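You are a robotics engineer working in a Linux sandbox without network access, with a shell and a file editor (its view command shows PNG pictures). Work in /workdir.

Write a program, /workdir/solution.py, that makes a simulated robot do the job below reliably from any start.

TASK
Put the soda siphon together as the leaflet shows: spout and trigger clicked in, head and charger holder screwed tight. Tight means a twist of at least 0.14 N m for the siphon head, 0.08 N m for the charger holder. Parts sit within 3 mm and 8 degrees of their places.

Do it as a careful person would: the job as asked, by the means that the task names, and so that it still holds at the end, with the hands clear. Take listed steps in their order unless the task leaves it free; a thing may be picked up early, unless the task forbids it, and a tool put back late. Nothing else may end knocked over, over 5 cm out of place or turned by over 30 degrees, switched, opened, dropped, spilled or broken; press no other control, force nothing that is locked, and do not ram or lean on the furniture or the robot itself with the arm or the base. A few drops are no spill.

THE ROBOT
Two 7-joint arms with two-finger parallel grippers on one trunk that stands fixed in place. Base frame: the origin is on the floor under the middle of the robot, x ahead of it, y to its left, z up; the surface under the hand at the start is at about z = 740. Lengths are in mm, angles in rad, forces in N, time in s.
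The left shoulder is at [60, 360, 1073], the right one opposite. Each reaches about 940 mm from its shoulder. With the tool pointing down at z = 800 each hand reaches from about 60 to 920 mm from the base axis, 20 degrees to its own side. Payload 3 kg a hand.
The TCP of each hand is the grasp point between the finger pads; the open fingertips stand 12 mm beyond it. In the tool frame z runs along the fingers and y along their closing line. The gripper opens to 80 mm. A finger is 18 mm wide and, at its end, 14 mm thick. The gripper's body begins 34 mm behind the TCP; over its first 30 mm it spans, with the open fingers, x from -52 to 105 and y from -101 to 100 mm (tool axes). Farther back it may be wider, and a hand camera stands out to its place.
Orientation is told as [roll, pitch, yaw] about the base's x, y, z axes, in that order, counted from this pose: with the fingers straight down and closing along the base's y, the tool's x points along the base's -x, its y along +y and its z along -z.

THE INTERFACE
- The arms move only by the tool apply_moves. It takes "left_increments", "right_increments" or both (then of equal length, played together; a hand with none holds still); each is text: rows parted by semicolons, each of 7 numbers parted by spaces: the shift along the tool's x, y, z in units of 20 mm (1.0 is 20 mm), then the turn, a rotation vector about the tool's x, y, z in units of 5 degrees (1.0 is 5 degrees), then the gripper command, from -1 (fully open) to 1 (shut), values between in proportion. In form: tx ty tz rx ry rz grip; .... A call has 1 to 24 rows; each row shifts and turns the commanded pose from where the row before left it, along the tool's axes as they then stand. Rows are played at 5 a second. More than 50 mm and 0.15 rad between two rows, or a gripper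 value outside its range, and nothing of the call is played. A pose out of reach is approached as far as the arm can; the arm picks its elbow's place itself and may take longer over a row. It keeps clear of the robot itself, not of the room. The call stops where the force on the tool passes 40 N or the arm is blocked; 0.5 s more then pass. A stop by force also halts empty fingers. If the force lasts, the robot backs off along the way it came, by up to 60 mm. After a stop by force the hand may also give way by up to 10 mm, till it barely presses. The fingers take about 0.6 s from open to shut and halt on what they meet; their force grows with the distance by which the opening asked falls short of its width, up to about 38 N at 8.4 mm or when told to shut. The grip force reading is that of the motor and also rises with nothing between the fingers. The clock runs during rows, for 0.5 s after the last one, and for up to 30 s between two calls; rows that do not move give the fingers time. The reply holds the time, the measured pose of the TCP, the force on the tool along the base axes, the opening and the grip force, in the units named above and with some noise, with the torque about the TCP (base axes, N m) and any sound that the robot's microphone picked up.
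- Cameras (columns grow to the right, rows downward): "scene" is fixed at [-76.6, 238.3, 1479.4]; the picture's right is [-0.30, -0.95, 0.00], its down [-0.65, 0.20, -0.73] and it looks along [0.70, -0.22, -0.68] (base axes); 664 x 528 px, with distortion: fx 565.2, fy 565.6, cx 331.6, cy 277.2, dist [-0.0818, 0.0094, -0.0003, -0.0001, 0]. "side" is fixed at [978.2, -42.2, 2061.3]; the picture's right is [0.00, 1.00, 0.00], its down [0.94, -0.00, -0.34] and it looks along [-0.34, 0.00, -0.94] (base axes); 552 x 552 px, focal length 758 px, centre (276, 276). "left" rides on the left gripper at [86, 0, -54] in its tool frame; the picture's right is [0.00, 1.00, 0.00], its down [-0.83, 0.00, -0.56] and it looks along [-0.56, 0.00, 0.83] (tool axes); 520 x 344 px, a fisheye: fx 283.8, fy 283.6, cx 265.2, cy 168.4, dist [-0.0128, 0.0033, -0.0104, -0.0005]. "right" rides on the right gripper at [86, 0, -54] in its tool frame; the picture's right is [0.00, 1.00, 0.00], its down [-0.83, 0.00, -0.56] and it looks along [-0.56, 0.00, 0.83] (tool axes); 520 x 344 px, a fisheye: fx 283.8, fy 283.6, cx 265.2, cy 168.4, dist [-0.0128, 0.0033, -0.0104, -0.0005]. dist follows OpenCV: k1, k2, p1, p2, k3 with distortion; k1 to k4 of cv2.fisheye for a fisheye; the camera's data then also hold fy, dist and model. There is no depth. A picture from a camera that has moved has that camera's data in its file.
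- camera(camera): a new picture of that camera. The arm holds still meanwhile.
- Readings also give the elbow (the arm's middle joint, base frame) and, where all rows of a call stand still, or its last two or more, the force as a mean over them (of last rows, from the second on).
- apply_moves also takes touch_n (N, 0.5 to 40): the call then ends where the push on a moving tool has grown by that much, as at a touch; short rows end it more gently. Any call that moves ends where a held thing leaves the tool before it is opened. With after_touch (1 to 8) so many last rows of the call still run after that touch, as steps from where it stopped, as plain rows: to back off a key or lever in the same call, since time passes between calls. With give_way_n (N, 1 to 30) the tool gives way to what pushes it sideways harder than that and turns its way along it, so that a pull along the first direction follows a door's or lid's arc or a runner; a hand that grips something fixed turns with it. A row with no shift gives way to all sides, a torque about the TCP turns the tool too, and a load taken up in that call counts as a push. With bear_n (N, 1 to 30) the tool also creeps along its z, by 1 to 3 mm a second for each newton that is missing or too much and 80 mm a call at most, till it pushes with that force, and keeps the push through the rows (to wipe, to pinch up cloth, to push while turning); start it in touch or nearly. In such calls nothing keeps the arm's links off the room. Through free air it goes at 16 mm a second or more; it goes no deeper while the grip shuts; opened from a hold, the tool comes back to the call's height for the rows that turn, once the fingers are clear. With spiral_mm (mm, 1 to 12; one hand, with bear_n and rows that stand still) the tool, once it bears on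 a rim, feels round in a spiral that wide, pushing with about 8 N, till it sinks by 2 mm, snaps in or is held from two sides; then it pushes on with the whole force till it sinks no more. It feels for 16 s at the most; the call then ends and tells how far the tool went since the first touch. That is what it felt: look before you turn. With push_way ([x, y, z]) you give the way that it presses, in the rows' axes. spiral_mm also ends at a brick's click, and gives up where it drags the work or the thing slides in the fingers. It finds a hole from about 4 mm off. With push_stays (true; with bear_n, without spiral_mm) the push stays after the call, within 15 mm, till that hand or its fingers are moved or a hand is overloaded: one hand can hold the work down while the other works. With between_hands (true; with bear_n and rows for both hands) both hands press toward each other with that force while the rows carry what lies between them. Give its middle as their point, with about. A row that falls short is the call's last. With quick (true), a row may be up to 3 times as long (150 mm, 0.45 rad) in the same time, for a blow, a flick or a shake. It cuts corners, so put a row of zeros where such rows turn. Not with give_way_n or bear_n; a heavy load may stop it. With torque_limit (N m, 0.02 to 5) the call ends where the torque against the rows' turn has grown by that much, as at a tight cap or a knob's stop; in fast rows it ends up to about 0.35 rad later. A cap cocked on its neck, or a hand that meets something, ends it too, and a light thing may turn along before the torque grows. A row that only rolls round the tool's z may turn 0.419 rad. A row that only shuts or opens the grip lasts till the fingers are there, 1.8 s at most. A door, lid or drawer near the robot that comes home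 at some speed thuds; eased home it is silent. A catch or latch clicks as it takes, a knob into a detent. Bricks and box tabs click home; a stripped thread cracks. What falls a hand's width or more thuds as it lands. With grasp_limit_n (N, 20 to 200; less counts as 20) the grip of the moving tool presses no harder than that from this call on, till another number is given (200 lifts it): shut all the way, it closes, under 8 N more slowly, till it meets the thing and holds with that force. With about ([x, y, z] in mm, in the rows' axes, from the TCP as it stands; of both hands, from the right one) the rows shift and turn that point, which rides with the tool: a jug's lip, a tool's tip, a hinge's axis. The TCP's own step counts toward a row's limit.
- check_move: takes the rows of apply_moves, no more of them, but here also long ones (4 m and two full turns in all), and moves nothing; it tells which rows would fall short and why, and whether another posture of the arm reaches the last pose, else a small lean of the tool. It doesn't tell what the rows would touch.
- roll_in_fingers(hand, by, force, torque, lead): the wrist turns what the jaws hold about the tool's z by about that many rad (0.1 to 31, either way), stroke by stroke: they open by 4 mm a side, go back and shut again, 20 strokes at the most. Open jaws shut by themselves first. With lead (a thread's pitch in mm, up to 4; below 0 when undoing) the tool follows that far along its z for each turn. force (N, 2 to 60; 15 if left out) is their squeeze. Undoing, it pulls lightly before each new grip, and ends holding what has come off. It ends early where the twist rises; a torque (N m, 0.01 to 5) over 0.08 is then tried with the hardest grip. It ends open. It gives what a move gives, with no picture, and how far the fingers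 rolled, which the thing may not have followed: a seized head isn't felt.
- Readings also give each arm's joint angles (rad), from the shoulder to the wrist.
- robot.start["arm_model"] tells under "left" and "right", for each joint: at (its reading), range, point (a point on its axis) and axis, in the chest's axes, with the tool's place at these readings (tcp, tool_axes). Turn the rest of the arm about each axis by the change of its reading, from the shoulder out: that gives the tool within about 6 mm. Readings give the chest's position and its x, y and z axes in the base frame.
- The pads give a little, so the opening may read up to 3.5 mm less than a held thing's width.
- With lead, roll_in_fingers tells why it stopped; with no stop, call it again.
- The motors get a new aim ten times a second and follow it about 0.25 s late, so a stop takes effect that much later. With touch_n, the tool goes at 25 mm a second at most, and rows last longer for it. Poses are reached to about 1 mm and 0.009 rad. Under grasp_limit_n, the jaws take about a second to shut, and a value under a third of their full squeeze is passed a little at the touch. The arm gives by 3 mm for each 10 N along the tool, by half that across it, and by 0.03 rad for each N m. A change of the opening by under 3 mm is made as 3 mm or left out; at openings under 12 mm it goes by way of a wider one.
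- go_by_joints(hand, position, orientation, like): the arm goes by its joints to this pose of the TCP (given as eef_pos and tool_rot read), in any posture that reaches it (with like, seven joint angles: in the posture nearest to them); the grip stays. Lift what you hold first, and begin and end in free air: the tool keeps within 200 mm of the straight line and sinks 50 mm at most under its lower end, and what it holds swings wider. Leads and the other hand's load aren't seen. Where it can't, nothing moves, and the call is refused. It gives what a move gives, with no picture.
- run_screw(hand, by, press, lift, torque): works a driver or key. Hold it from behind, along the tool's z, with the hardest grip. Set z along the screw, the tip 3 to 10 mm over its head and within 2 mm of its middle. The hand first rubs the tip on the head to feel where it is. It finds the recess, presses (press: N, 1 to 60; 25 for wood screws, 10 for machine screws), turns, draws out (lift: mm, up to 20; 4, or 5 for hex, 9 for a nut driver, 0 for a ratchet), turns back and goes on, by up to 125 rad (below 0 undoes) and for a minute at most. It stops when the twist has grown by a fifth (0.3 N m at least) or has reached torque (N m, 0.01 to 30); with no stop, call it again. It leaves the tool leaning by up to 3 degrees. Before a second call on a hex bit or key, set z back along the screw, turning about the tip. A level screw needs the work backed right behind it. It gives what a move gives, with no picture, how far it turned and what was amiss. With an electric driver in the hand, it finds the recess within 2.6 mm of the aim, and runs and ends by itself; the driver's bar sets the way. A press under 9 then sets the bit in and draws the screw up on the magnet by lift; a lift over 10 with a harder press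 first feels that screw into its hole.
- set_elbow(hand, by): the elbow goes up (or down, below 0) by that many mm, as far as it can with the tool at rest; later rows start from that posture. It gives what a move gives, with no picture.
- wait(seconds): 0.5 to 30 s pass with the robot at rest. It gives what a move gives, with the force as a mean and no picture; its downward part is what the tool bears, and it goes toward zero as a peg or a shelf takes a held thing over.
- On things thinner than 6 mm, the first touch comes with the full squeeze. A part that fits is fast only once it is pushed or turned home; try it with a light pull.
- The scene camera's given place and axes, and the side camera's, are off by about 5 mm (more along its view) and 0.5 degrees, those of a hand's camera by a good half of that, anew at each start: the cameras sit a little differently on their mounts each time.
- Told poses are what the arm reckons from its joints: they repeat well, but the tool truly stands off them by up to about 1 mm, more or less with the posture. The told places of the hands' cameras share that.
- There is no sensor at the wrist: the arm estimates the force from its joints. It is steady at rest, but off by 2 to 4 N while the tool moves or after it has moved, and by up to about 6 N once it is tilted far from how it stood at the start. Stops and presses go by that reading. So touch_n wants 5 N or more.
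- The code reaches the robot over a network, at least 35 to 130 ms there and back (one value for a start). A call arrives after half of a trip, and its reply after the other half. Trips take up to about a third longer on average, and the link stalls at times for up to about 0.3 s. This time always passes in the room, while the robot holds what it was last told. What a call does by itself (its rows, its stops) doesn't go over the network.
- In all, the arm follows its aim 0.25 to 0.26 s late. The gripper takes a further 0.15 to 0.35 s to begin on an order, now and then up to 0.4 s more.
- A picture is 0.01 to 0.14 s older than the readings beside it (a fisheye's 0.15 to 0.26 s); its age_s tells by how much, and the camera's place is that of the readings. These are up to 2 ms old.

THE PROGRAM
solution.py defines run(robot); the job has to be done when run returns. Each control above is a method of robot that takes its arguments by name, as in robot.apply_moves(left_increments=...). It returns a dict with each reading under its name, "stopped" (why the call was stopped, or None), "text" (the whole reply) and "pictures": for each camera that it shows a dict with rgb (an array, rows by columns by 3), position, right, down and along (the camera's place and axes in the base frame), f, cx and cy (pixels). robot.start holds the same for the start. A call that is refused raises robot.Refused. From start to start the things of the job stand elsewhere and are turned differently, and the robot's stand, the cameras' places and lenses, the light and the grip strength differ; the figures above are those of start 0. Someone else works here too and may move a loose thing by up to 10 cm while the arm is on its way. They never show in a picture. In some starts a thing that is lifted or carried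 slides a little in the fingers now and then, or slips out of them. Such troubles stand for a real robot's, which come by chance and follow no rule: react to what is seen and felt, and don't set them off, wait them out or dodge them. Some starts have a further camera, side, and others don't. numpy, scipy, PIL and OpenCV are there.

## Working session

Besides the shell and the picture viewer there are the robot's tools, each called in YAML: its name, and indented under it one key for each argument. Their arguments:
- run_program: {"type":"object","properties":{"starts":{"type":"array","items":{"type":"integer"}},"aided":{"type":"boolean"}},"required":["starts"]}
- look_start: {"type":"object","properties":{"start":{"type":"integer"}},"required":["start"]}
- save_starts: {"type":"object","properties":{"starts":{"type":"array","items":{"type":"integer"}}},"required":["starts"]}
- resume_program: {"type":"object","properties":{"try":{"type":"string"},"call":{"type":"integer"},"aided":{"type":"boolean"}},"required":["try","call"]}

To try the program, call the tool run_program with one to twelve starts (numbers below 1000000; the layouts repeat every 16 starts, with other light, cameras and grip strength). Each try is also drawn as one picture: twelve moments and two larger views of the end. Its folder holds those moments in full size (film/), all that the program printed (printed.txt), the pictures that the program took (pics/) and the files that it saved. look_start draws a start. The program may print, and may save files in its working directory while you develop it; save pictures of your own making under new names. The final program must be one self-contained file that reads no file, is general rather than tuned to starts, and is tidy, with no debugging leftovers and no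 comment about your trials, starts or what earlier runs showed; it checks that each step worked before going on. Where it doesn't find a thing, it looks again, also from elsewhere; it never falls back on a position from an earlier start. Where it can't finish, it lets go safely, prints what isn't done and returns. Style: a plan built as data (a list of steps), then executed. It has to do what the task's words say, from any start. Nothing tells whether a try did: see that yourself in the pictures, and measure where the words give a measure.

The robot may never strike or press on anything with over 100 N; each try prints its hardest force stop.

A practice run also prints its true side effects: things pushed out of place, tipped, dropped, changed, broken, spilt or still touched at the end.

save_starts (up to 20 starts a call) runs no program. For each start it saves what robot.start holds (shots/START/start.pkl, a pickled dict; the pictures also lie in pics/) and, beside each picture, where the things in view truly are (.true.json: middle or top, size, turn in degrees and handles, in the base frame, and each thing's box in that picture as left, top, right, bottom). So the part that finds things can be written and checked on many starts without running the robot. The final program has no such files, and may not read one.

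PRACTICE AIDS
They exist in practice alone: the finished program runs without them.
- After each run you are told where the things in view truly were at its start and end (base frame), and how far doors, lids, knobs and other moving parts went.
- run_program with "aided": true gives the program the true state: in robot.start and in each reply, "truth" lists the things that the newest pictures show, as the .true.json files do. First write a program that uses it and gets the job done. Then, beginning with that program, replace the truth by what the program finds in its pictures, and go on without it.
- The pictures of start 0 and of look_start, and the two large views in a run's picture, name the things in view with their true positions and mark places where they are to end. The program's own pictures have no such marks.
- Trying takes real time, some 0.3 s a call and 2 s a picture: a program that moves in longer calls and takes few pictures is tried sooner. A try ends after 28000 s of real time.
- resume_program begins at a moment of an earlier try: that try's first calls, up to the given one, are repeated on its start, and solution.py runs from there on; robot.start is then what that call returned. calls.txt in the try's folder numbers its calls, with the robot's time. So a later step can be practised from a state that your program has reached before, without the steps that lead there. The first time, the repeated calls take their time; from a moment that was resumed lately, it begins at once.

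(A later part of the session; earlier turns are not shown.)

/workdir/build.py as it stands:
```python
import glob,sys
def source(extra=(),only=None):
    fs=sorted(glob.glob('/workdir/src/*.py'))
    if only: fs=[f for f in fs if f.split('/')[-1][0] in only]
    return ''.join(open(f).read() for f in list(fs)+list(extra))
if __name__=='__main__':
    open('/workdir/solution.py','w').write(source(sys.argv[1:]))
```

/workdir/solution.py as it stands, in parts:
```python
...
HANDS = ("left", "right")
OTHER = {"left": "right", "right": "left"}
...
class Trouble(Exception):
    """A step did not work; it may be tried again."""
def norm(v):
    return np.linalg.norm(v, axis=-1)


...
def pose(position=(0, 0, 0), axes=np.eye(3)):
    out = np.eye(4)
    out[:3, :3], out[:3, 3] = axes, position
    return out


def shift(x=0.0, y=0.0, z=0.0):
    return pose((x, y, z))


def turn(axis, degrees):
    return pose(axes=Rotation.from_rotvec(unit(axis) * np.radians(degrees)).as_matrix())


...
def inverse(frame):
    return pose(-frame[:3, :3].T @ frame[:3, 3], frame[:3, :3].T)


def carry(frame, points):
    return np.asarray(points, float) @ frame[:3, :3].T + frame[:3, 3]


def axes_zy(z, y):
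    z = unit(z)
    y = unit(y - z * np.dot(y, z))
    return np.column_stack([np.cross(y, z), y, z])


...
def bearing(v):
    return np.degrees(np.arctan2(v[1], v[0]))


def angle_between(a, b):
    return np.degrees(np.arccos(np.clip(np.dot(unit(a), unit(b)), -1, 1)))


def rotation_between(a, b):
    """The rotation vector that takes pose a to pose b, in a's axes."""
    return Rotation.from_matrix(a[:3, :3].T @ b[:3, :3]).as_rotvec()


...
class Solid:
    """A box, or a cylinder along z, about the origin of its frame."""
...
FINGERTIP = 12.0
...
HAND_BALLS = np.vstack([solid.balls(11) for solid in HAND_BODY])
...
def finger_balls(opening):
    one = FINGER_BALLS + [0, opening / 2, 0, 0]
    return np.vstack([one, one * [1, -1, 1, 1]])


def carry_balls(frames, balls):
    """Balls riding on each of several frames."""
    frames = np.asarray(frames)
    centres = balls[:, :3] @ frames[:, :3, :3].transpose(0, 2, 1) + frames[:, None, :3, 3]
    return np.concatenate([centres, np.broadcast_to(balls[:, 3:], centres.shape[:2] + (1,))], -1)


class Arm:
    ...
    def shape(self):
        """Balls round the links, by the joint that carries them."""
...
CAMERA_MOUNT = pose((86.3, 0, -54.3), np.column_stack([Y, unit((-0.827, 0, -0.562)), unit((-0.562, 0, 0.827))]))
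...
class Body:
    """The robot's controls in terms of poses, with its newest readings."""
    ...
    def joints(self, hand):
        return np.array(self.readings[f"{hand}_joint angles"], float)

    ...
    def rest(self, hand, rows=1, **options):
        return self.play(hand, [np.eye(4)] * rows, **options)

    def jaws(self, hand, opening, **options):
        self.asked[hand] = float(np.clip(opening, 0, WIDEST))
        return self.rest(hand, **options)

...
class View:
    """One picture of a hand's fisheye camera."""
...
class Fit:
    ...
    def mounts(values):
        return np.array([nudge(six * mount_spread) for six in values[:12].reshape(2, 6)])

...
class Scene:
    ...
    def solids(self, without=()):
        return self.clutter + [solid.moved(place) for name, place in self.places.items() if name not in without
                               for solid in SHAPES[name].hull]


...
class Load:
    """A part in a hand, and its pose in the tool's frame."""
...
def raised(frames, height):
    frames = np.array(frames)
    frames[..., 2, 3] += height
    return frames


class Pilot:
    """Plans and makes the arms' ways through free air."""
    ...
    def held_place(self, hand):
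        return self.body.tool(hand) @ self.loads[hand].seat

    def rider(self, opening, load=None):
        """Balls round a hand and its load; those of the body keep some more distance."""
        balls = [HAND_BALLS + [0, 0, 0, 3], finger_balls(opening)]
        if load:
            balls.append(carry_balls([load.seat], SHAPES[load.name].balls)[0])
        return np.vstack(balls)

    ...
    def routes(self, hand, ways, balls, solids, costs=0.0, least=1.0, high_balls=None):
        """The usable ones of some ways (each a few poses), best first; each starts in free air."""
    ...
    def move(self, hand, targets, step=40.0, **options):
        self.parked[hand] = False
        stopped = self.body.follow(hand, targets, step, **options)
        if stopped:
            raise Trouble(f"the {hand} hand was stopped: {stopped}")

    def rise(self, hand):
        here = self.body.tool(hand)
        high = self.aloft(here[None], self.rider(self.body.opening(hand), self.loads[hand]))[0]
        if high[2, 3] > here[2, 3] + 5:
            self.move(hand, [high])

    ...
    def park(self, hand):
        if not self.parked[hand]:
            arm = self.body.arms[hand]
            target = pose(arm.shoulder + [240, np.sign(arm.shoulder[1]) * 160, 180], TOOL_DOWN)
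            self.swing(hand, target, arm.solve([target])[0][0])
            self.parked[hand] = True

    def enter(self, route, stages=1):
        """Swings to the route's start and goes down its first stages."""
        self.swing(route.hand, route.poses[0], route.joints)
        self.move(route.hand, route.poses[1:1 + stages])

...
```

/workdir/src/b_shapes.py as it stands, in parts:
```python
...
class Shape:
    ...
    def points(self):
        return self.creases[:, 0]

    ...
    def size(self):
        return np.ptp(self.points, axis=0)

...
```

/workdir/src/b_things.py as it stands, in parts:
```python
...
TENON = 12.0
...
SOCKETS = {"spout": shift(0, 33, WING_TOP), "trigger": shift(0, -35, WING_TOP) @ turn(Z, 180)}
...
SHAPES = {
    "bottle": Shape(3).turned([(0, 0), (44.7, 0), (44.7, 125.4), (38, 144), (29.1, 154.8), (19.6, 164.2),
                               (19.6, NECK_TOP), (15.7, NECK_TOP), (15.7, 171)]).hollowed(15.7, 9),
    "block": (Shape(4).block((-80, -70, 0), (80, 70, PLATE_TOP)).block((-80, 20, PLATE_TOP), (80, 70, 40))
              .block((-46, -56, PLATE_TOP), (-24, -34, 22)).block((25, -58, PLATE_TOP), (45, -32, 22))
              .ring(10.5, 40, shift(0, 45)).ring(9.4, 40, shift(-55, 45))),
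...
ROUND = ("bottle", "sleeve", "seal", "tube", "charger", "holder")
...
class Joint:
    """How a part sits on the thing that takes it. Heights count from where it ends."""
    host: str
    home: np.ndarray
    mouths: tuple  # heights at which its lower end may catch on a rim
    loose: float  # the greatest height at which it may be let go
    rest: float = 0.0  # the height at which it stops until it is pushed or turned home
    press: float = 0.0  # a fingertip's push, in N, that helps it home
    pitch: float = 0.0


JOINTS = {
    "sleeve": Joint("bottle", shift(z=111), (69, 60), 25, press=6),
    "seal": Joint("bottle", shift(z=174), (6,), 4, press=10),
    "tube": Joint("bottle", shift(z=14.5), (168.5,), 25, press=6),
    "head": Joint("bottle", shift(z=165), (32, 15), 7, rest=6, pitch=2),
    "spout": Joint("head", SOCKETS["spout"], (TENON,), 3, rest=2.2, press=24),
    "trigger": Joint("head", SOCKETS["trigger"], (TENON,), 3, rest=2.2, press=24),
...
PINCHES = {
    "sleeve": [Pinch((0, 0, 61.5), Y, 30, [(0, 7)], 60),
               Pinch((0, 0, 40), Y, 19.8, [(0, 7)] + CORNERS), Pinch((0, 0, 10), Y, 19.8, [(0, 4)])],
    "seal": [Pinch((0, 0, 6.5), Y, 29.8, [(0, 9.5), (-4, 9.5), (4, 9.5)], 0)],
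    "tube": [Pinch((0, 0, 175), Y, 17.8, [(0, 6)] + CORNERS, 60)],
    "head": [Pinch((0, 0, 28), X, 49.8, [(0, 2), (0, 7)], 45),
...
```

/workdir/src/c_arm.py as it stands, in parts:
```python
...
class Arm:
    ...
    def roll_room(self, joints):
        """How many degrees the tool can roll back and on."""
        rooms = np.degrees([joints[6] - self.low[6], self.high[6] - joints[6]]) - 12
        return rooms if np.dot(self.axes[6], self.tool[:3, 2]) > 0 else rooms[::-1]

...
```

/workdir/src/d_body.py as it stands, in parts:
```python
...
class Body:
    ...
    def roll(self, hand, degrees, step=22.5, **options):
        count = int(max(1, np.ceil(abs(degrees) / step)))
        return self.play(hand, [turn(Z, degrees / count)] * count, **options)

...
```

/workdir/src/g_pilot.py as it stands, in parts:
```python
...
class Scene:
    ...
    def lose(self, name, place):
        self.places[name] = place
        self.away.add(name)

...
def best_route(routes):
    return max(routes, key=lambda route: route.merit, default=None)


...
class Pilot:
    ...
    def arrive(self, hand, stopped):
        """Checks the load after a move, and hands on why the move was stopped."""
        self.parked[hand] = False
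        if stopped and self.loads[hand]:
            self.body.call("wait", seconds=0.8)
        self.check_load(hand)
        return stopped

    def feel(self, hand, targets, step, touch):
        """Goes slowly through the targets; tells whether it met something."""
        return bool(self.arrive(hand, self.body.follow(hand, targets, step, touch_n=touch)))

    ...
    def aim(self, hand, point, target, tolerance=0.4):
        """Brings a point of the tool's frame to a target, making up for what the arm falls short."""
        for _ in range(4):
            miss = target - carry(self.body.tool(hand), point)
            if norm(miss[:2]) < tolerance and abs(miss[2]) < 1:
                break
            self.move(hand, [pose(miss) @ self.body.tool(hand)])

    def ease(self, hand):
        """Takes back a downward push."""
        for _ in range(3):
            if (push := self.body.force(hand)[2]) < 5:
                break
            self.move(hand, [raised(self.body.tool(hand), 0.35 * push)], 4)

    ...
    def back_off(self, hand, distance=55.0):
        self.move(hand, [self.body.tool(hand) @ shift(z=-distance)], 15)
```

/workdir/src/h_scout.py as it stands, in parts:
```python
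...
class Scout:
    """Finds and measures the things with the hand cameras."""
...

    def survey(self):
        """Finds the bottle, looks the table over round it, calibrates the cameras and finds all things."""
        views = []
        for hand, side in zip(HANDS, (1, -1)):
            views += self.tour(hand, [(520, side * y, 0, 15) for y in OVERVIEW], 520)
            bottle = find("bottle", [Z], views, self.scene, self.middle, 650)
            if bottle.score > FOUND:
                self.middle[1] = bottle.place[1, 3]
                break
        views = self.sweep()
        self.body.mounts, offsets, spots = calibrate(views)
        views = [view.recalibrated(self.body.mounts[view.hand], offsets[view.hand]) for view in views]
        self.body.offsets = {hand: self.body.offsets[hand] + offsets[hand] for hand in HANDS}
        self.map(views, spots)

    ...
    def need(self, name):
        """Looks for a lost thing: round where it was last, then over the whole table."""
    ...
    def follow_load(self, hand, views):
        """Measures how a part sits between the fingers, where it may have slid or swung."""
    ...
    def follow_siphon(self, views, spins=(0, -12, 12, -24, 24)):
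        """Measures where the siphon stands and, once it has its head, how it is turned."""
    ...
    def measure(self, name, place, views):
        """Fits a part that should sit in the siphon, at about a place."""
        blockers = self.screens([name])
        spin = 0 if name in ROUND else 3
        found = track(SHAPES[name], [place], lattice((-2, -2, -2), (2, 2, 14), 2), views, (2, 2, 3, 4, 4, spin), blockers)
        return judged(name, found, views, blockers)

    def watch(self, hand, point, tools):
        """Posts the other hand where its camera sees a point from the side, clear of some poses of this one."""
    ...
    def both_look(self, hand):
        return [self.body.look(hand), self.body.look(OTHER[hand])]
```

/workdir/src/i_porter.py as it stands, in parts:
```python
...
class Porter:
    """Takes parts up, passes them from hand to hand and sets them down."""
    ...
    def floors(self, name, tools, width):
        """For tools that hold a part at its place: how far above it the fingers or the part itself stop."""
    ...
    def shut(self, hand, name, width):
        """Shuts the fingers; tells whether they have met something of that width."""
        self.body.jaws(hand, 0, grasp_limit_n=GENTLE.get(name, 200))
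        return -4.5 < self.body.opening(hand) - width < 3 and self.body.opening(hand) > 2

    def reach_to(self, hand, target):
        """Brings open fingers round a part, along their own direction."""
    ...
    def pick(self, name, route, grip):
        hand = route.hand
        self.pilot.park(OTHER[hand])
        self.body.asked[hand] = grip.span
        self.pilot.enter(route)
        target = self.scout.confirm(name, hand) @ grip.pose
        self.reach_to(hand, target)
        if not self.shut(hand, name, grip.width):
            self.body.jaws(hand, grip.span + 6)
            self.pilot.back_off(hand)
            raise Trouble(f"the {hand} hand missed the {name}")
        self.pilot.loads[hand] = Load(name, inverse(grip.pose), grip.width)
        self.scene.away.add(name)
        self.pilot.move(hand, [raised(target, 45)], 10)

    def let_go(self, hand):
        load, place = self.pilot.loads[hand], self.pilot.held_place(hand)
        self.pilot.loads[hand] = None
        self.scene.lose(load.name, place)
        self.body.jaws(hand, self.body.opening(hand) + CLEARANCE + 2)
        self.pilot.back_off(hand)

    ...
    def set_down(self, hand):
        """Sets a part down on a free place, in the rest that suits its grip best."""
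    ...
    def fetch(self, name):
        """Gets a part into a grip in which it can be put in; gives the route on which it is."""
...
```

```bash
cd /workdir && cat > src/j_fitter.py <<'EOF'


# ---------------------------------------------------------------- putting parts in, and screwing them tight

SNAP_PUSHES = (8, 12, 16, 22, 28)
RUNNING_PUSH, TIGHTENING_PUSH = 15, 26  # the push keeps the bottle from turning along
STOP_TWIST = 0.25
LAST_DEGREES = 60.0


def top_grips(name, place, height):
    """Poses of a tool that points down a part's axis."""
    return np.array([place @ shift(z=height) @ turn(Z, spin) @ pose(axes=axes_zy(-Z, X))
                     for spin in range(0, 360, 20 if name in ROUND else 180)])


class Fitter:
    """Joins the parts to the siphon."""

    def __init__(self, porter):
        self.porter, self.scout, self.pilot = porter, porter.scout, porter.pilot
        self.body, self.scene = porter.body, porter.scene
        self.turned = dict.fromkeys(JOINTS, 0.0)

    def home_like(self, name, place):
        """A part's place in the siphon, turned as the part is now unless it is keyed."""
        home = self.scene.home(name)
        return home if name in SOCKETS else home @ turn(Z, bearing((inverse(home) @ place)[:3, 0]))

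    def misfit(self, name, place):
        """How far a part is above its place, how far beside it, and by how many degrees it is askew."""
        home = self.home_like(name, place)
        off = carry(inverse(home), place[:3, 3])
        return off[2], norm(off[:2]), np.degrees(norm(rotation_between(home, place)))

    def align(self, hand, planned):
        """Measures the held part and the siphon; gives the tool's pose for the part's place, and its floor."""
        views, load = self.scout.both_look(hand), self.pilot.loads[hand]
        self.scout.follow_load(hand, views)
        self.scout.follow_siphon(views)
        tool = self.home_like(load.name, self.pilot.held_place(hand)) @ inverse(load.seat)
        floor = self.porter.floors(load.name, tool[None], load.width)[0]
        if np.isnan(floor) or norm(rotation_between(tool, planned)) > 0.2 or norm((tool - planned)[:2, 3]) > 15:
            raise Trouble(f"the {load.name} or the siphon has shifted")
        return tool, floor

    def push(self, hand, force, rows=4):
        down = self.body.tool(hand)[:3, :3].T @ -Z
        return self.pilot.arrive(hand, self.body.rest(hand, rows, bear_n=force, push_way=down.tolist()))

    def sink(self, hand, target, step):
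        """Lowers a held part, with a light push where it catches; tells whether it got down."""
        for _ in range(3):
            met = self.pilot.feel(hand, [target], step, 5)
            if met and (self.body.tool(hand) - target)[2, 3] > 1.5:
                self.push(hand, 5, 3)
                self.pilot.ease(hand)
            if (self.body.tool(hand) - target)[2, 3] < 1.5:
                return True
        return False

    def lower(self, hand, tool, floor):
        """Takes a held part past the rims in its way; tells whether it got down to its floor."""
        load = self.pilot.loads[hand]
        mouths, tip = JOINTS[load.name].mouths, carry(load.seat, SHAPES[load.name].points[:, 2].min() * Z)
        for mouth, end in zip(mouths, [mouth + 2.5 for mouth in mouths[1:]] + [floor]):
            self.pilot.aim(hand, tip, carry(raised(tool, mouth + 2.5), tip))
            past = max(mouth - 5, end)
            if not self.sink(hand, raised(tool, past), 1.5) or past > end and not self.sink(hand, raised(tool, end), 4):
                return False
        return True

    def snap(self, hand):
        heard = len(self.body.sounds)
        for force in SNAP_PUSHES:
            if self.push(hand, force) or any("snap" in sound for sound in self.body.sounds[heard:]):
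                break
        self.pilot.ease(hand)

    def insert(self, name):
        """Fetches a part, lowers it into its place and lets go; tells with which hand."""
        route = self.porter.fetch(name)
        hand, joint, above = route.hand, JOINTS[name], JOINTS[name].mouths[0]
        self.pilot.park(OTHER[hand])
        self.pilot.enter(route)
        self.scout.watch(hand, carry(self.scene.home(name), (above + 0.15 * SHAPES[name].size[2]) * Z), route.poses[1:])
        tool, floor = self.align(hand, route.poses[-1])
        for _ in range(4):
            self.pilot.move(hand, [raised(tool, above + 7)], 6)
            tool, floor = self.align(hand, tool)
            self.pilot.move(hand, [raised(tool, above + 2.5)], 3)
            if self.lower(hand, tool, floor):
                if name in SOCKETS:
                    self.snap(hand)
                self.porter.let_go(hand)
                return hand
        raise Trouble(f"the {name} does not go in")

    def hover(self, tools, balls, solids):
        """Brings a hand over the best of some poses on the siphon."""
        ways = np.stack([raised(tools, 45), tools], 1)
        route = best_route(route for hand in HANDS for route in self.pilot.routes(hand, ways, balls, solids))
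        if not route:
            raise Trouble("no hand can get over the siphon")
        self.pilot.park(OTHER[route.hand])
        self.pilot.enter(route)
        return route

    def visit(self, name):
        """Posts one hand's shut fingers over a part in the siphon, and the other hand beside it."""
        place = self.home_like(name, self.scene.places[name])
        top = TENON + 5 if name in SOCKETS else SHAPES[name].size[2]
        tools = top_grips(name, place, top + FINGERTIP + 14)
        route = self.hover(tools, rider(0), self.scene.solids([name]))
        self.body.jaws(route.hand, 0)
        self.scout.watch(route.hand, carry(place, top * Z), [route.poses[1], raised(route.poses[2], -14)])
        return route

    def press(self, name):
        """Pushes a part home with the fingertips; tells with which hand."""
        route = self.visit(name)
        self.pilot.feel(route.hand, [route.poses[2], raised(route.poses[2], -16)], 3, 5)
        self.push(route.hand, JOINTS[name].press, 6)
        self.pilot.move(route.hand, [route.poses[1]], 10)
        return route.hand

    def inspect(self, name, hand):
        """Measures a part that was let go on the siphon, and gives its misfit."""
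        views = self.scout.both_look(hand)
        self.scout.follow_siphon(views)
        place = raised(self.home_like(name, self.scene.places[name]), JOINTS[name].rest * bool(JOINTS[name].pitch))
        found = self.scout.measure(name, place, views)
        if found.score < FOUND:
            self.scene.lose(name, raised(place, self.scene.table - place[2, 3]))
            raise Trouble(f"the {name} is not to be seen in its place")
        self.scene.lose(name, found.place)
        self.scout.sightings[name] = []
        return self.misfit(name, found.place)

    def put_in(self, name):
        self.scout.need("bottle")
        joint, held = JOINTS[name], any(self.pilot.loads.values())
        left_there = name in self.scene.away and not held and norm((self.scene.places[name] - self.scene.home(name))[:3, 3]) < 40
        hand = self.visit(name).hand if left_there else self.insert(name)
        for pressed in range(3):
            above, beside, askew = self.inspect(name, hand)
            if above < joint.rest * bool(joint.pitch) + joint.slack and beside < 2.5 and askew < 7:
                self.scene.away.discard(name)
                self.scene.siphon.append(name)
                return
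            if not joint.press or beside > 4 or pressed == 2:
                break
            hand = self.press(name)
        self.scene.away.discard(name)
        raise Trouble(f"the {name} sits {above:.1f} mm high, {beside:.1f} mm aside and {askew:.0f} degrees askew")

    def twist(self, hand, name, degrees, step, push, **options):
        """Turns a gripped part on; tells whether the twist grew."""
        before, _ = self.body.arms[hand].roll_room(self.body.joints(hand))
        stopped = self.body.roll(hand, degrees, step, bear_n=push, **options)
        self.turned[name] += self.body.arms[hand].roll_room(self.body.joints(hand))[0] - before
        if stopped and "torque" not in stopped:
            raise Trouble(f"the {hand} hand was stopped: {stopped}")
        return bool(stopped)

    def stroke(self, hand, name):
        """Turns a gripped part as far as the wrist goes; tells whether it has come tight."""
        joint = JOINTS[name]
        while (room := self.body.arms[hand].roll_room(self.body.joints(hand))[1] - 20) > 10:
            running = 360 * joint.rest / joint.pitch - LAST_DEGREES - self.turned[name]
            if running > 10:
                stiff = self.twist(hand, name, min(room, running), 22.5, RUNNING_PUSH, torque_limit=STOP_TWIST)
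            else:
                stiff = self.twist(hand, name, min(room, 90), 4, TIGHTENING_PUSH, torque_limit=STOP_TWIST)
            if stiff and self.twist(hand, name, 20, 2, TIGHTENING_PUSH, torque_limit=STOP_TWIST):
                return True
        return False

    def screw(self, name):
        self.scout.need("bottle")
        joint, pinch = JOINTS[name], PINCHES[name][0]
        span, height = pinch.width + CLEARANCE + 3, pinch.point[2] + 2
        swept = carry_balls([turn(Z, spin) for spin in range(0, 360, 30)], HAND_BALLS).reshape(-1, 4)
        route = self.hover(top_grips(name, self.scene.places[name], height), np.vstack([swept, finger_balls(span)]),
                           self.scene.solids([name]))
        hand, tight = route.hand, False
        self.body.jaws(hand, span)
        while not tight:
            if self.turned[name] > 360 * (joint.rest / joint.pitch + 1):
                raise Trouble(f"the {name} does not come tight")
            self.scout.follow_siphon([self.body.look(hand)])
            room = self.body.arms[hand].roll_room(self.body.joints(hand))[0]
            grips = top_grips(name, self.scene.places[name], height)
            backs = [bearing((inverse(grip) @ self.body.tool(hand))[:3, 0]) % 360 for grip in grips]
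            back = max(back - 360 * (back > room) for back in backs)
            self.body.roll(hand, -back)
            target = min(grips, key=lambda grip: norm(rotation_between(grip, self.body.tool(hand))))
            self.porter.reach_to(hand, target)
            turned = self.turned[name]
            try:
                if not self.porter.shut(hand, name, pinch.width):
                    raise Trouble(f"the {hand} hand missed the {name}")
                tight = self.stroke(hand, name)
            finally:
                spin = self.turned[name] - turned
                self.scene.places[name] = self.scene.places[name] @ turn(Z, -spin) @ shift(z=-joint.pitch * spin / 360)
                self.pilot.ease(hand)
                self.body.jaws(hand, span)
                self.pilot.back_off(hand, 45)
        here = self.body.tool(hand)
        self.scout.watch(hand, self.scene.places[name][:3, 3] + 15 * Z, [here])
        views = self.scout.both_look(hand)
        self.scout.follow_siphon(views)
        above, _, askew = self.misfit(name, self.scout.measure(name, self.scene.places[name], views).place)
        if above > joint.slack or askew > 7:
            raise Trouble(f"the {name} is stiff but sits {above:.1f} mm high and {askew:.0f} degrees askew")

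    def withdraw(self):
        """Takes both hands up into free air, a watching one first."""
        for hand in sorted(HANDS, key=lambda hand: hand not in self.pilot.exits):
            self.pilot.rise(hand)

    def empty_hands(self):
        for hand, load in self.pilot.loads.items():
            if load:
                self.porter.set_down(hand)

    def clear_away(self):
        self.withdraw()
        self.empty_hands()
        for hand in HANDS:
            self.pilot.park(hand)
EOF
cat > src/z_plan.py <<'EOF'


# ---------------------------------------------------------------- the plan

ATTEMPTS = 8


@dataclass(frozen=True)
class Step:
    text: str
    action: object
    parts: tuple = ()


PLAN = [
    Step("find the parts", Fitter.survey),
    Step("put the sleeve into the bottle's neck", Fitter.put_in, ("sleeve",)),
    Step("put the seal into the neck", Fitter.put_in, ("seal",)),
    Step("put the dip tube through the seal", Fitter.put_in, ("tube",)),
    Step("set the head on the neck", Fitter.put_in, ("head",)),
    Step("screw the head tight", Fitter.screw, ("head",)),
    Step("click the spout in", Fitter.put_in, ("spout",)),
    Step("click the trigger in", Fitter.put_in, ("trigger",)),
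    Step("stand the charger in the head", Fitter.put_in, ("charger",)),
    Step("set the holder over the charger", Fitter.put_in, ("holder",)),
    Step("screw the holder tight", Fitter.screw, ("holder",)),
]
LAST_STEP = Step("take the hands clear", Fitter.clear_away)


def carry_out(step, fitter):
    """Tries a step until it has worked, now and then from a new grip; tells whether it has."""
    for attempt in range(ATTEMPTS):
        try:
            if attempt:
                fitter.withdraw()
            if attempt % 3 == 2:
                fitter.empty_hands()
            step.action(fitter, *step.parts)
            return True
        except Trouble as trouble:
            print(f"Trying to {step.text}: {trouble}")
    return False


def run(robot):
    fitter = Fitter(Porter(Scout(Pilot(Body(robot), Scene()))))
    undone = list(itertools.dropwhile(lambda step: carry_out(step, fitter), PLAN))
    if not carry_out(LAST_STEP, fitter):
        undone.append(LAST_STEP)
    print("Not done: " + "; ".join(step.text for step in undone) if undone else "The siphon is put together.")
EOF
python3 - <<'EOF'
import re
p='/workdir/src/b_things.py'; s=open(p).read()
s=s.replace("""    pitch: float = 0.0
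""","""    pitch: float = 0.0
    slack: float = 1.6  # how far above its place it may be seen and still count as there
""")
s=s.replace('rest=2.2, press=24)','rest=2.2, press=24, slack=1.1)')
open(p,'w').write(s)
p='/workdir/src/j_fitter.py'; s=open(p).read()
s=s.replace('''    def home_like(self''','''    def survey(self):
        self.scout.survey()

    def home_like(self''',1)
open(p,'w').write(s)
EOF
cat > dbg.py <<'EOF'


# ---- development logging
import pickle, time, traceback, os
np.set_printoptions(precision=1, suppress=True, linewidth=220)
class D:
    n = 0; data = []; f = None; body = None; depth = 0; truth = {}; tag = ''; t0 = 0
_NAMES = {'siphon bottle':'bottle','white filler sleeve':'sleeve','orange seal':'seal','dip tube':'tube','soda charger':'charger','siphon head':'head','steel spout':'spout','red trigger':'trigger','charger holder':'holder','drying block':'block'}
def L(*a):
    if D.f is None: D.f = open('log.txt', 'w')
    print(*a, file=D.f, flush=True)
def _P(T):
    return f"{T[:3,3]} z{np.round(T[:3,2],2).tolist()} yaw{bearing(T[:3,0]):.1f}"
_call = Body.call
def call(self, control, **a):
    D.n += 1; D.body = self
    try: r = _call(self, control, **a)
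    except Refusal as e:
        L(D.n, 'REFUSED', str(e)[:300]); raise
    if control == 'camera':
        D.pic = r
    elif control != 'wait' or a['seconds'] != 0.5:
        hs = [h for h in HANDS if f'{h}_increments' in a or a.get('hand') == h] or HANDS
        opt = {k: v for k, v in a.items() if 'incre' not in k and k not in ('like','position','orientation','hand','push_way')}
        for h in hs:
            rows = a.get(f'{h}_increments', '').count(';') + 1
            L(f"{D.n} t{r['clock']:.0f} {control[:2]}{rows}", ' '.join(f'{k[:5]}={v}' for k, v in opt.items()), h[0], self.tool(h)[:3,3], np.degrees(r[h+'_tool_rot']), 'F', r[h+'_ft_force'], 'Mz', r[h+'_moment'][2], 'op', r[h+'_opening'], 'q7', round(r[h+'_joint angles'][6], 2), 'STOP ' + r['stopped'][:130] if r['stopped'] else '')
        known = ('clock','chest','left_','right_','left joints','right joints','stopped in')
        for line in r['text'].split('\n'):
            if line.strip() and not line.startswith(known): L('     |', line[:200])
    for t in r.get('truth') or []:
        n = _NAMES.get(t['name'])
        if n:
            v = (t['centre'], t['yaw'], t['tilt'], t['foot_top_z'])
            if D.truth.get(n) != v: L('     T', n, *v)
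            D.truth[n] = v
    return r
Body.call = call
_look = Body.look
def look(self, h):
    v = _look(self, h); v.n = D.n; v.fits = []
    L(D.n, 'look', h[0], 'view', len(D.data))
    D.data.append(dict(hand=h, tag=D.tag, n=D.n, pic=v.picture, tool=v.tool, frame=v.frame, opening=v.opening, truth=D.pic.get('truth'), fits=v.fits))
    return v
Body.look = look
def _trace(cls, name, show=None):
    old = getattr(cls, name)
    def new(self, *a, **k):
        L('>' * (D.depth + 1), name, *[x for x in a if isinstance(x, (str, int))]); D.depth += 1; t = time.process_time()
        try: r = old(self, *a, **k)
        except Trouble as e:
            if not hasattr(e, 'seen'): e.seen = 1; L('!!', name, e)
            raise
        finally: D.depth -= 1
        if show: L('   =', name, show(self, r, *a), f'cpu{time.process_time()-t:.0f}')
        return r
    setattr(cls, name, new)
def _tilt(T): return round(angle_between(T[:3,2], -Z))
_trace(Scout, 'survey', lambda s, r: f"table {s.scene.table:.1f} " + ' '.join(f"{n}{carry(p, SHAPES[n].middle)}" for n, p in s.scene.places.items()))
_trace(Scout, 'spot', lambda s, r, n, *a: r and _P(s.scene.places[n]))
_trace(Scout, 'confirm', lambda s, r, *a: _P(r))
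_trace(Scout, 'watch', lambda s, r, h, p, t: f"{norm((s.body.tool(OTHER[h]) @ CAMERA_MOUNT)[:3,3] - p):.0f}")
_trace(Porter, 'plan_pick', lambda s, r, n: f"{r[0].hand} tilt {_tilt(r[0].poses[-1])} merit {r[0].merit:.1f} w{r[1].width} ready {r[2]} handover {r[3] is not None}")
for _n in ('pick', 'hand_over', 'set_down', 'let_go'): _trace(Porter, _n)
for _n in ('insert', 'press', 'visit', 'snap', 'withdraw'): _trace(Fitter, _n)
_trace(Fitter, 'align', lambda s, r, h, p: f"floor {r[1]} tool {_P(r[0])} change {(r[0]-p)[:3,3]} {np.degrees(rotation_between(p, r[0]))}")
_trace(Fitter, 'lower', lambda s, r, *a: r)
_trace(Fitter, 'stroke', lambda s, r, h, n: f"{r} turned {s.turned[n]:.0f}")
_misfit = Fitter.misfit
def misfit(self, n, p):
    r = _misfit(self, n, p); L('   = misfit', n, np.round(r, 2).tolist()); return r
Fitter.misfit = misfit
_SH = {id(s): n for n, s in SHAPES.items()}
_track = track
def track(shape, starts, shifts, views, *a, **k):
    r = _track(shape, starts, shifts, views, *a, **k); n = _SH[id(shape)]
    L(f'   track {n} {r.score:.2f} mid {carry(r.place, shape.middle)} {_P(r.place)} moved {(r.place - starts[0])[:3,3]} {np.degrees(rotation_between(starts[0], r.place))}')
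    for v in views: getattr(v, 'fits', []).append((n, r.place))
    return r
_judged = judged
def judged(name, found, views, blockers):
    r = _judged(name, found, views, blockers)
    if len(views) <= 2:
        L(f'   judged {name} {found.score:.2f} {r.score:.2f}')
        if len(views) == 1: getattr(views[0], 'fits', []).append((name, r.place))
    return r
_carry_out = carry_out
def _state(f):
    sc, b, p, k = f.scene, f.body, f.pilot, f.scout
    return dict(table=sc.table, places=sc.places, away=sc.away, siphon=sc.siphon, clutter=[(c.frame, c.half) for c in sc.clutter], mounts=b.mounts, offsets=b.offsets, errors=b.errors, asked=b.asked,
                loads={h: l and (l.name, l.seat, l.width) for h, l in p.loads.items()}, parked=p.parked, exits=p.exits, middle=k.middle, ground=k.ground, turned=f.turned,
                sight={n: [(v.n if hasattr(v, 'n') else 0, v.picture, v.hand, v.tool, v.opening) for v in V[:4]] for n, V in k.sightings.items() if n not in sc.siphon}, start={k: v for k, v in b.robot.start.items() if k != 'pictures'})
def carry_out(step, fitter):
    D.tag = step.text; L(f'==== {step.text} (after call {D.n})')
    if step is not PLAN[0]: pickle.dump(_state(fitter), open(f'state{D.n}.pkl', 'wb'))
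    r = _carry_out(step, fitter)
    return r
_run = run
def _resumed(robot, path, index):
    st = pickle.load(open(path, 'rb'))
    for k in st['start']:
        if k not in robot.start: robot.start[k] = st['start'][k]
    f = Fitter(Porter(Scout(Pilot(Body(robot), Scene(st['table'], st['places'], st['away'], st['siphon'], [Solid(*c) for c in st['clutter']])))))
    b = f.body; b.mounts, b.offsets, b.errors, b.asked = st['mounts'], st['offsets'], st['errors'], st['asked']
    f.pilot.loads = {h: l and Load(*l) for h, l in st['loads'].items()}; f.pilot.parked = st['parked']; f.pilot.exits = st['exits']
    f.scout.middle, f.scout.ground, f.turned = st['middle'], st['ground'], st['turned']
    f.scout.sightings = {n: [View(p, h, t, o, b.mounts[h]) for _, p, h, t, o in V] for n, V in st['sight'].items()}
    for step in PLAN[index[0]:index[1]]:
        if not carry_out(step, f): break
    carry_out(LAST_STEP, f)
def run(robot):
    t = time.process_time()
    try:
        if 'RESUME' in globals(): _resumed(robot, *RESUME)
        else: _run(robot)
    except Exception:
        L(traceback.format_exc()); print(traceback.format_exc()[-900:])
    finally:
        print(f"calls {D.n} clock {D.body.readings['clock']:.0f} cpu {time.process_time()-t:.0f} views {len(D.data)}")
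        pickle.dump(D.data, open('data.pkl', 'wb'))
EOF
python3 build.py dbg.py && python3 -c "
import solution; print('ok')" && df -h /workdir | tail -1 && du -sh runs && cat v/o1.txt v/o2.txt | cut -c1-250 | head -20
```

```text
ok
/dev/vda        252G  2.2G   79G   3% /
726M	runs
18 spout [0, 0] [('leaflet', [0, 0])]
21 seal [0, 0] [('tube', [3, 1]), ('leaflet', [0, 11])]
23 seal [0, 0] [('bottle', [12, 12]), ('head', [3, 2]), ('leaflet', [13, 14])]
23 trigger [0, 0] [('bottle', [20, 23]), ('charger', [4, 3]), ('leaflet', [0, 0])]
28 seal [0, 0] [('bottle', [5, 13]), ('tube', [1, 0]), ('leaflet', [0, 0])]
29 sleeve [0, 0] [('tube', [0, 3]), ('leaflet', [0, 11])]
29 spout [0, 0] [('leaflet', [0, 0])]
30 seal [0, 0] [('tube', [1, 0]), ('charger', [1, 0]), ('leaflet', [6, 0])]
19 trigger [0, 0] [('bottle', [4, 4]), ('leaflet', [0, 0])]
22 spout [0, 0] [('leaflet', [0, 25])]
23 spout [0, 0] [('leaflet', [0, 0])]
26 trigger [0, 0] [('block', [2, 24]), ('leaflet', [0, 0])]
28 trigger [0, 0] [('block', [2, 0]), ('leaflet', [0, 0])]
29 seal [0, 0] [('tube', [0, 4]), ('leaflet', [0, 11])]
29 holder [0, 0] [('bottle', [32, 30]), ('leaflet', [0, 0])]
```

run_program:
  starts: [16,17,20,24]
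  aided: true

```text
start 16: the program ran to its end; ended at 888 s after 643 calls; force stops 0; side effects: none; picture: runs/018_start16/film.png
truly, at the start (base frame, mm): siphon bottle middle [427.0, -111.0, 830.0], turned -120.0 degrees; white filler sleeve middle [829.0, 1.0, 771.0], turned -67.0 degrees; orange seal middle [298.0, 92.0, 744.0], turned 74.0 degrees; dip tube middle [635.0, -50.0, 839.0], turned -180.0 degrees; soda charger middle [804.0, -128.0, 772.0], turned -177.0 degrees; siphon head middle [300.0, -86.0, 768.0], turned 92.0 degrees; steel spout middle [537.0, -16.0, 746.0], turned -73.0 degrees; red trigger middle [495.0, 44.0, 747.0], turned 82.0 degrees; charger holder middle [397.0, 15.0, 755.0], turned 147.0 degrees; leaflet middle [612.0, -330.0, 873.0], turned -179.0 degrees; drying block middle [690.0, -5.0, 760.0], turned -180.0 degrees; leaflet middle [500.0, -541.0, 873.0], turned 0.0 degrees
truly, at the end (base frame, mm): siphon bottle middle [427.0, -111.0, 830.0], turned -120.0 degrees; white filler sleeve middle [426.0, -111.0, 882.0], turned 132.0 degrees; orange seal middle [432.0, -111.0, 923.0], turned 143.0 degrees; dip tube middle [635.0, -50.0, 839.0], turned -180.0 degrees; soda charger middle [804.0, -128.0, 772.0], turned -177.0 degrees; siphon head middle [300.0, -86.0, 768.0], turned 92.0 degrees; steel spout middle [537.0, -16.0, 746.0], turned -73.0 degrees; red trigger middle [495.0, 44.0, 747.0], turned 82.0 degrees; charger holder middle [397.0, 15.0, 755.0], turned 147.0 degrees
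Trying to put the seal into the neck: the seal slipped out of the right hand
Trying to put the seal into the neck: the seal is nowhere to be seen
Trying to put the seal into the neck: the seal is nowhere to be seen
Trying to put the seal into the neck: the seal is nowhere to be seen
Trying to put the seal into the neck: the seal is nowhere to be seen
Trying to put the seal into the neck: the seal is nowhere to be seen
Trying to put the seal into the neck: the seal is nowhere to be seen
Trying to put the seal into the neck: the seal is nowhere to be seen
Not done: put the seal into the neck; put the dip tube through the seal; set the head on the neck; screw the head tight; click the spout in; click the trigger in; stand the charger in the head; set the holder over the charger; screw the holder tight
calls 643 clock 888 cpu 142 views 189

start 17: the program ran to its end; ended at 693 s after 339 calls; force stops 0; side effects: none; picture: runs/018_start17/film.png
truly, at the start (base frame, mm): siphon bottle middle [406.0, -205.0, 830.0], turned -24.0 degrees; white filler sleeve middle [703.0, 20.0, 779.0], turned 53.0 degrees; orange seal middle [424.0, 54.0, 744.0], turned 110.0 degrees; dip tube middle [585.0, -32.0, 839.0], turned 179.0 degrees; soda charger middle [668.0, -107.0, 772.0], turned 144.0 degrees; siphon head middle [485.0, -29.0, 768.0], turned -128.0 degrees; steel spout middle [568.0, -143.0, 746.0], turned 67.0 degrees; red trigger middle [636.0, -176.0, 747.0], turned -139.0 degrees; charger holder middle [378.0, -51.0, 755.0], turned -68.0 degrees; leaflet middle [500.0, -541.0, 873.0], turned 0.0 degrees; leaflet middle [708.0, -328.0, 873.0], turned 179.0 degrees; drying block middle [640.0, 12.0, 760.0], turned 179.0 degrees
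truly, at the end (base frame, mm): siphon bottle middle [406.0, -205.0, 830.0], turned -24.0 degrees; white filler sleeve middle [405.0, -204.0, 882.0], turned 84.0 degrees; orange seal middle [405.0, -204.0, 918.0], turned -149.0 degrees; dip tube middle [584.0, -32.0, 839.0], turned 179.0 degrees; soda charger middle [668.0, -107.0, 772.0], turned 144.0 degrees; siphon head middle [485.0, -29.0, 768.0], turned -128.0 degrees; steel spout middle [568.0, -143.0, 746.0], turned 67.0 degrees; red trigger middle [636.0, -176.0, 747.0], turned -139.0 degrees; charger holder middle [378.0, -51.0, 755.0], turned -68.0 degrees
Trying to put the dip tube through the seal: the tube is not where it was
Trying to put the dip tube through the seal: the tube is not where it was
Trying to put the dip tube through the seal: the tube is not where it was
Trying to put the dip tube through the seal: go_by_joints was refused: it found no way there; nothing moved
Trying to put the dip tube through the seal: go_by_joints was refused: it found no way there; nothing moved
Trying to put the dip tube through the seal: go_by_joints was refused: it found no way there; nothing moved
Trying to put the dip tube through the seal: go_by_joints was refused: it found no way there; nothing moved
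Trying to put the dip tube through the seal: go_by_joints was refused: it found no way there; nothing moved
Not done: put the dip tube through the seal; set the head on the neck; screw the head tight; click the spout in; click the trigger in; stand the charger in the head; set the holder over the charger; screw the holder tight
calls 339 clock 693 cpu 370 views 85

start 20: the program ran to its end; ended at 1470 s after 944 calls; force stops 0; side effects: none; picture: runs/018_start20/film.png
truly, at the start (base frame, mm): siphon bottle middle [413.0, -42.0, 830.0], turned -35.0 degrees; white filler sleeve middle [516.0, 91.0, 771.0], turned 86.0 degrees; orange seal middle [299.0, 49.0, 744.0], turned 80.0 degrees; dip tube middle [609.0, 35.0, 839.0], turned 178.0 degrees; soda charger middle [815.0, 106.0, 772.0], turned 34.0 degrees; siphon head middle [406.0, 98.0, 768.0], turned 180.0 degrees; steel spout middle [571.0, 134.0, 746.0], turned 84.0 degrees; red trigger middle [654.0, -41.0, 747.0], turned 61.0 degrees; charger holder middle [252.0, 120.0, 755.0], turned 22.0 degrees; leaflet middle [716.0, -207.0, 873.0], turned -177.0 degrees; drying block middle [666.0, 78.0, 760.0], turned 178.0 degrees
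truly, at the end (base frame, mm): siphon bottle middle [396.0, -39.0, 830.0], turned -65.0 degrees; white filler sleeve middle [396.0, -39.0, 882.0], turned 146.0 degrees; orange seal middle [395.0, -39.0, 918.0], turned 86.0 degrees; dip tube middle [396.0, -40.0, 846.0], turned 29.0 degrees; soda charger middle [396.0, -39.0, 983.0], turned 4.0 degrees; siphon head middle [395.0, -40.0, 933.0], turned 149.0 degrees; steel spout middle [422.0, 6.0, 950.0], turned 149.0 degrees; red trigger middle [369.0, -86.0, 954.0], turned 151.0 degrees; charger holder middle [396.0, -39.0, 986.0], turned 94.0 degrees
Trying to put the seal into the neck: the seal or the siphon has shifted
Trying to set the head on the neck: the head sits 7.8 mm high, 0.4 mm aside and 1 degrees askew
Trying to set the head on the neck: the head sits 7.8 mm high, 0.5 mm aside and 1 degrees askew
Trying to set the head on the neck: the head sits 7.6 mm high, 0.3 mm aside and 0 degrees askew
The siphon is put together.
calls 944 clock 1470 cpu 214 views 146

start 24: the program ran to its end; ended at 1894 s after 1081 calls; force stops 0; side effects: none; picture: runs/018_start24/film.png
truly, at the start (base frame, mm): siphon bottle middle [297.0, -63.0, 830.0], turned -91.0 degrees; white filler sleeve middle [796.0, -50.0, 771.0], turned 89.0 degrees; orange seal middle [482.0, -32.0, 744.0], turned 90.0 degrees; dip tube middle [579.0, -81.0, 839.0], turned 170.0 degrees; soda charger middle [840.0, 65.0, 772.0], turned -179.0 degrees; siphon head middle [405.0, 17.0, 768.0], turned 16.0 degrees; steel spout middle [791.0, 43.0, 746.0], turned -95.0 degrees; red trigger middle [638.0, -165.0, 747.0], turned 109.0 degrees; charger holder middle [465.0, -136.0, 755.0], turned 74.0 degrees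; leaflet middle [697.0, -308.0, 873.0], turned 178.0 degrees; leaflet middle [500.0, -541.0, 873.0], turned 0.0 degrees; drying block middle [641.0, -45.0, 760.0], turned 170.0 degrees
truly, at the end (base frame, mm): siphon bottle middle [297.0, -97.0, 830.0], turned -130.0 degrees; white filler sleeve middle [296.0, -97.0, 882.0], turned -141.0 degrees; orange seal middle [296.0, -97.0, 918.0], turned -42.0 degrees; dip tube middle [296.0, -97.0, 846.0], turned 97.0 degrees; soda charger middle [297.0, -97.0, 983.0], turned -66.0 degrees; siphon head middle [297.0, -95.0, 933.0], turned -6.0 degrees; steel spout middle [291.0, -149.0, 950.0], turned -6.0 degrees; red trigger middle [302.0, -43.0, 954.0], turned -6.0 degrees; charger holder middle [297.0, -97.0, 986.0], turned -50.0 degrees
Trying to put the sleeve into the bottle's neck: the sleeve slipped out of the right hand
Trying to put the dip tube through the seal: the tube is not where it was
Trying to set the head on the neck: the head does not go in
Trying to click the spout in: the spout slipped out of the right hand
Trying to stand the charger in the head: the charger slipped out of the left hand
Trying to stand the charger in the head: go_by_joints was refused: it found no way there; nothing moved
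Trying to stand the charger in the head: go_by_joints was refused: it found no way there; nothing moved
Trying to stand the charger in the head: go_by_joints was refused: it found no way there; nothing moved
Trying to stand the charger in the head: the charger slipped out of the left hand
Trying to stand the charger in the head: no hand can get at the charger
The siphon is put together.
calls 1081 clock 1894 cpu 505 views 184
```

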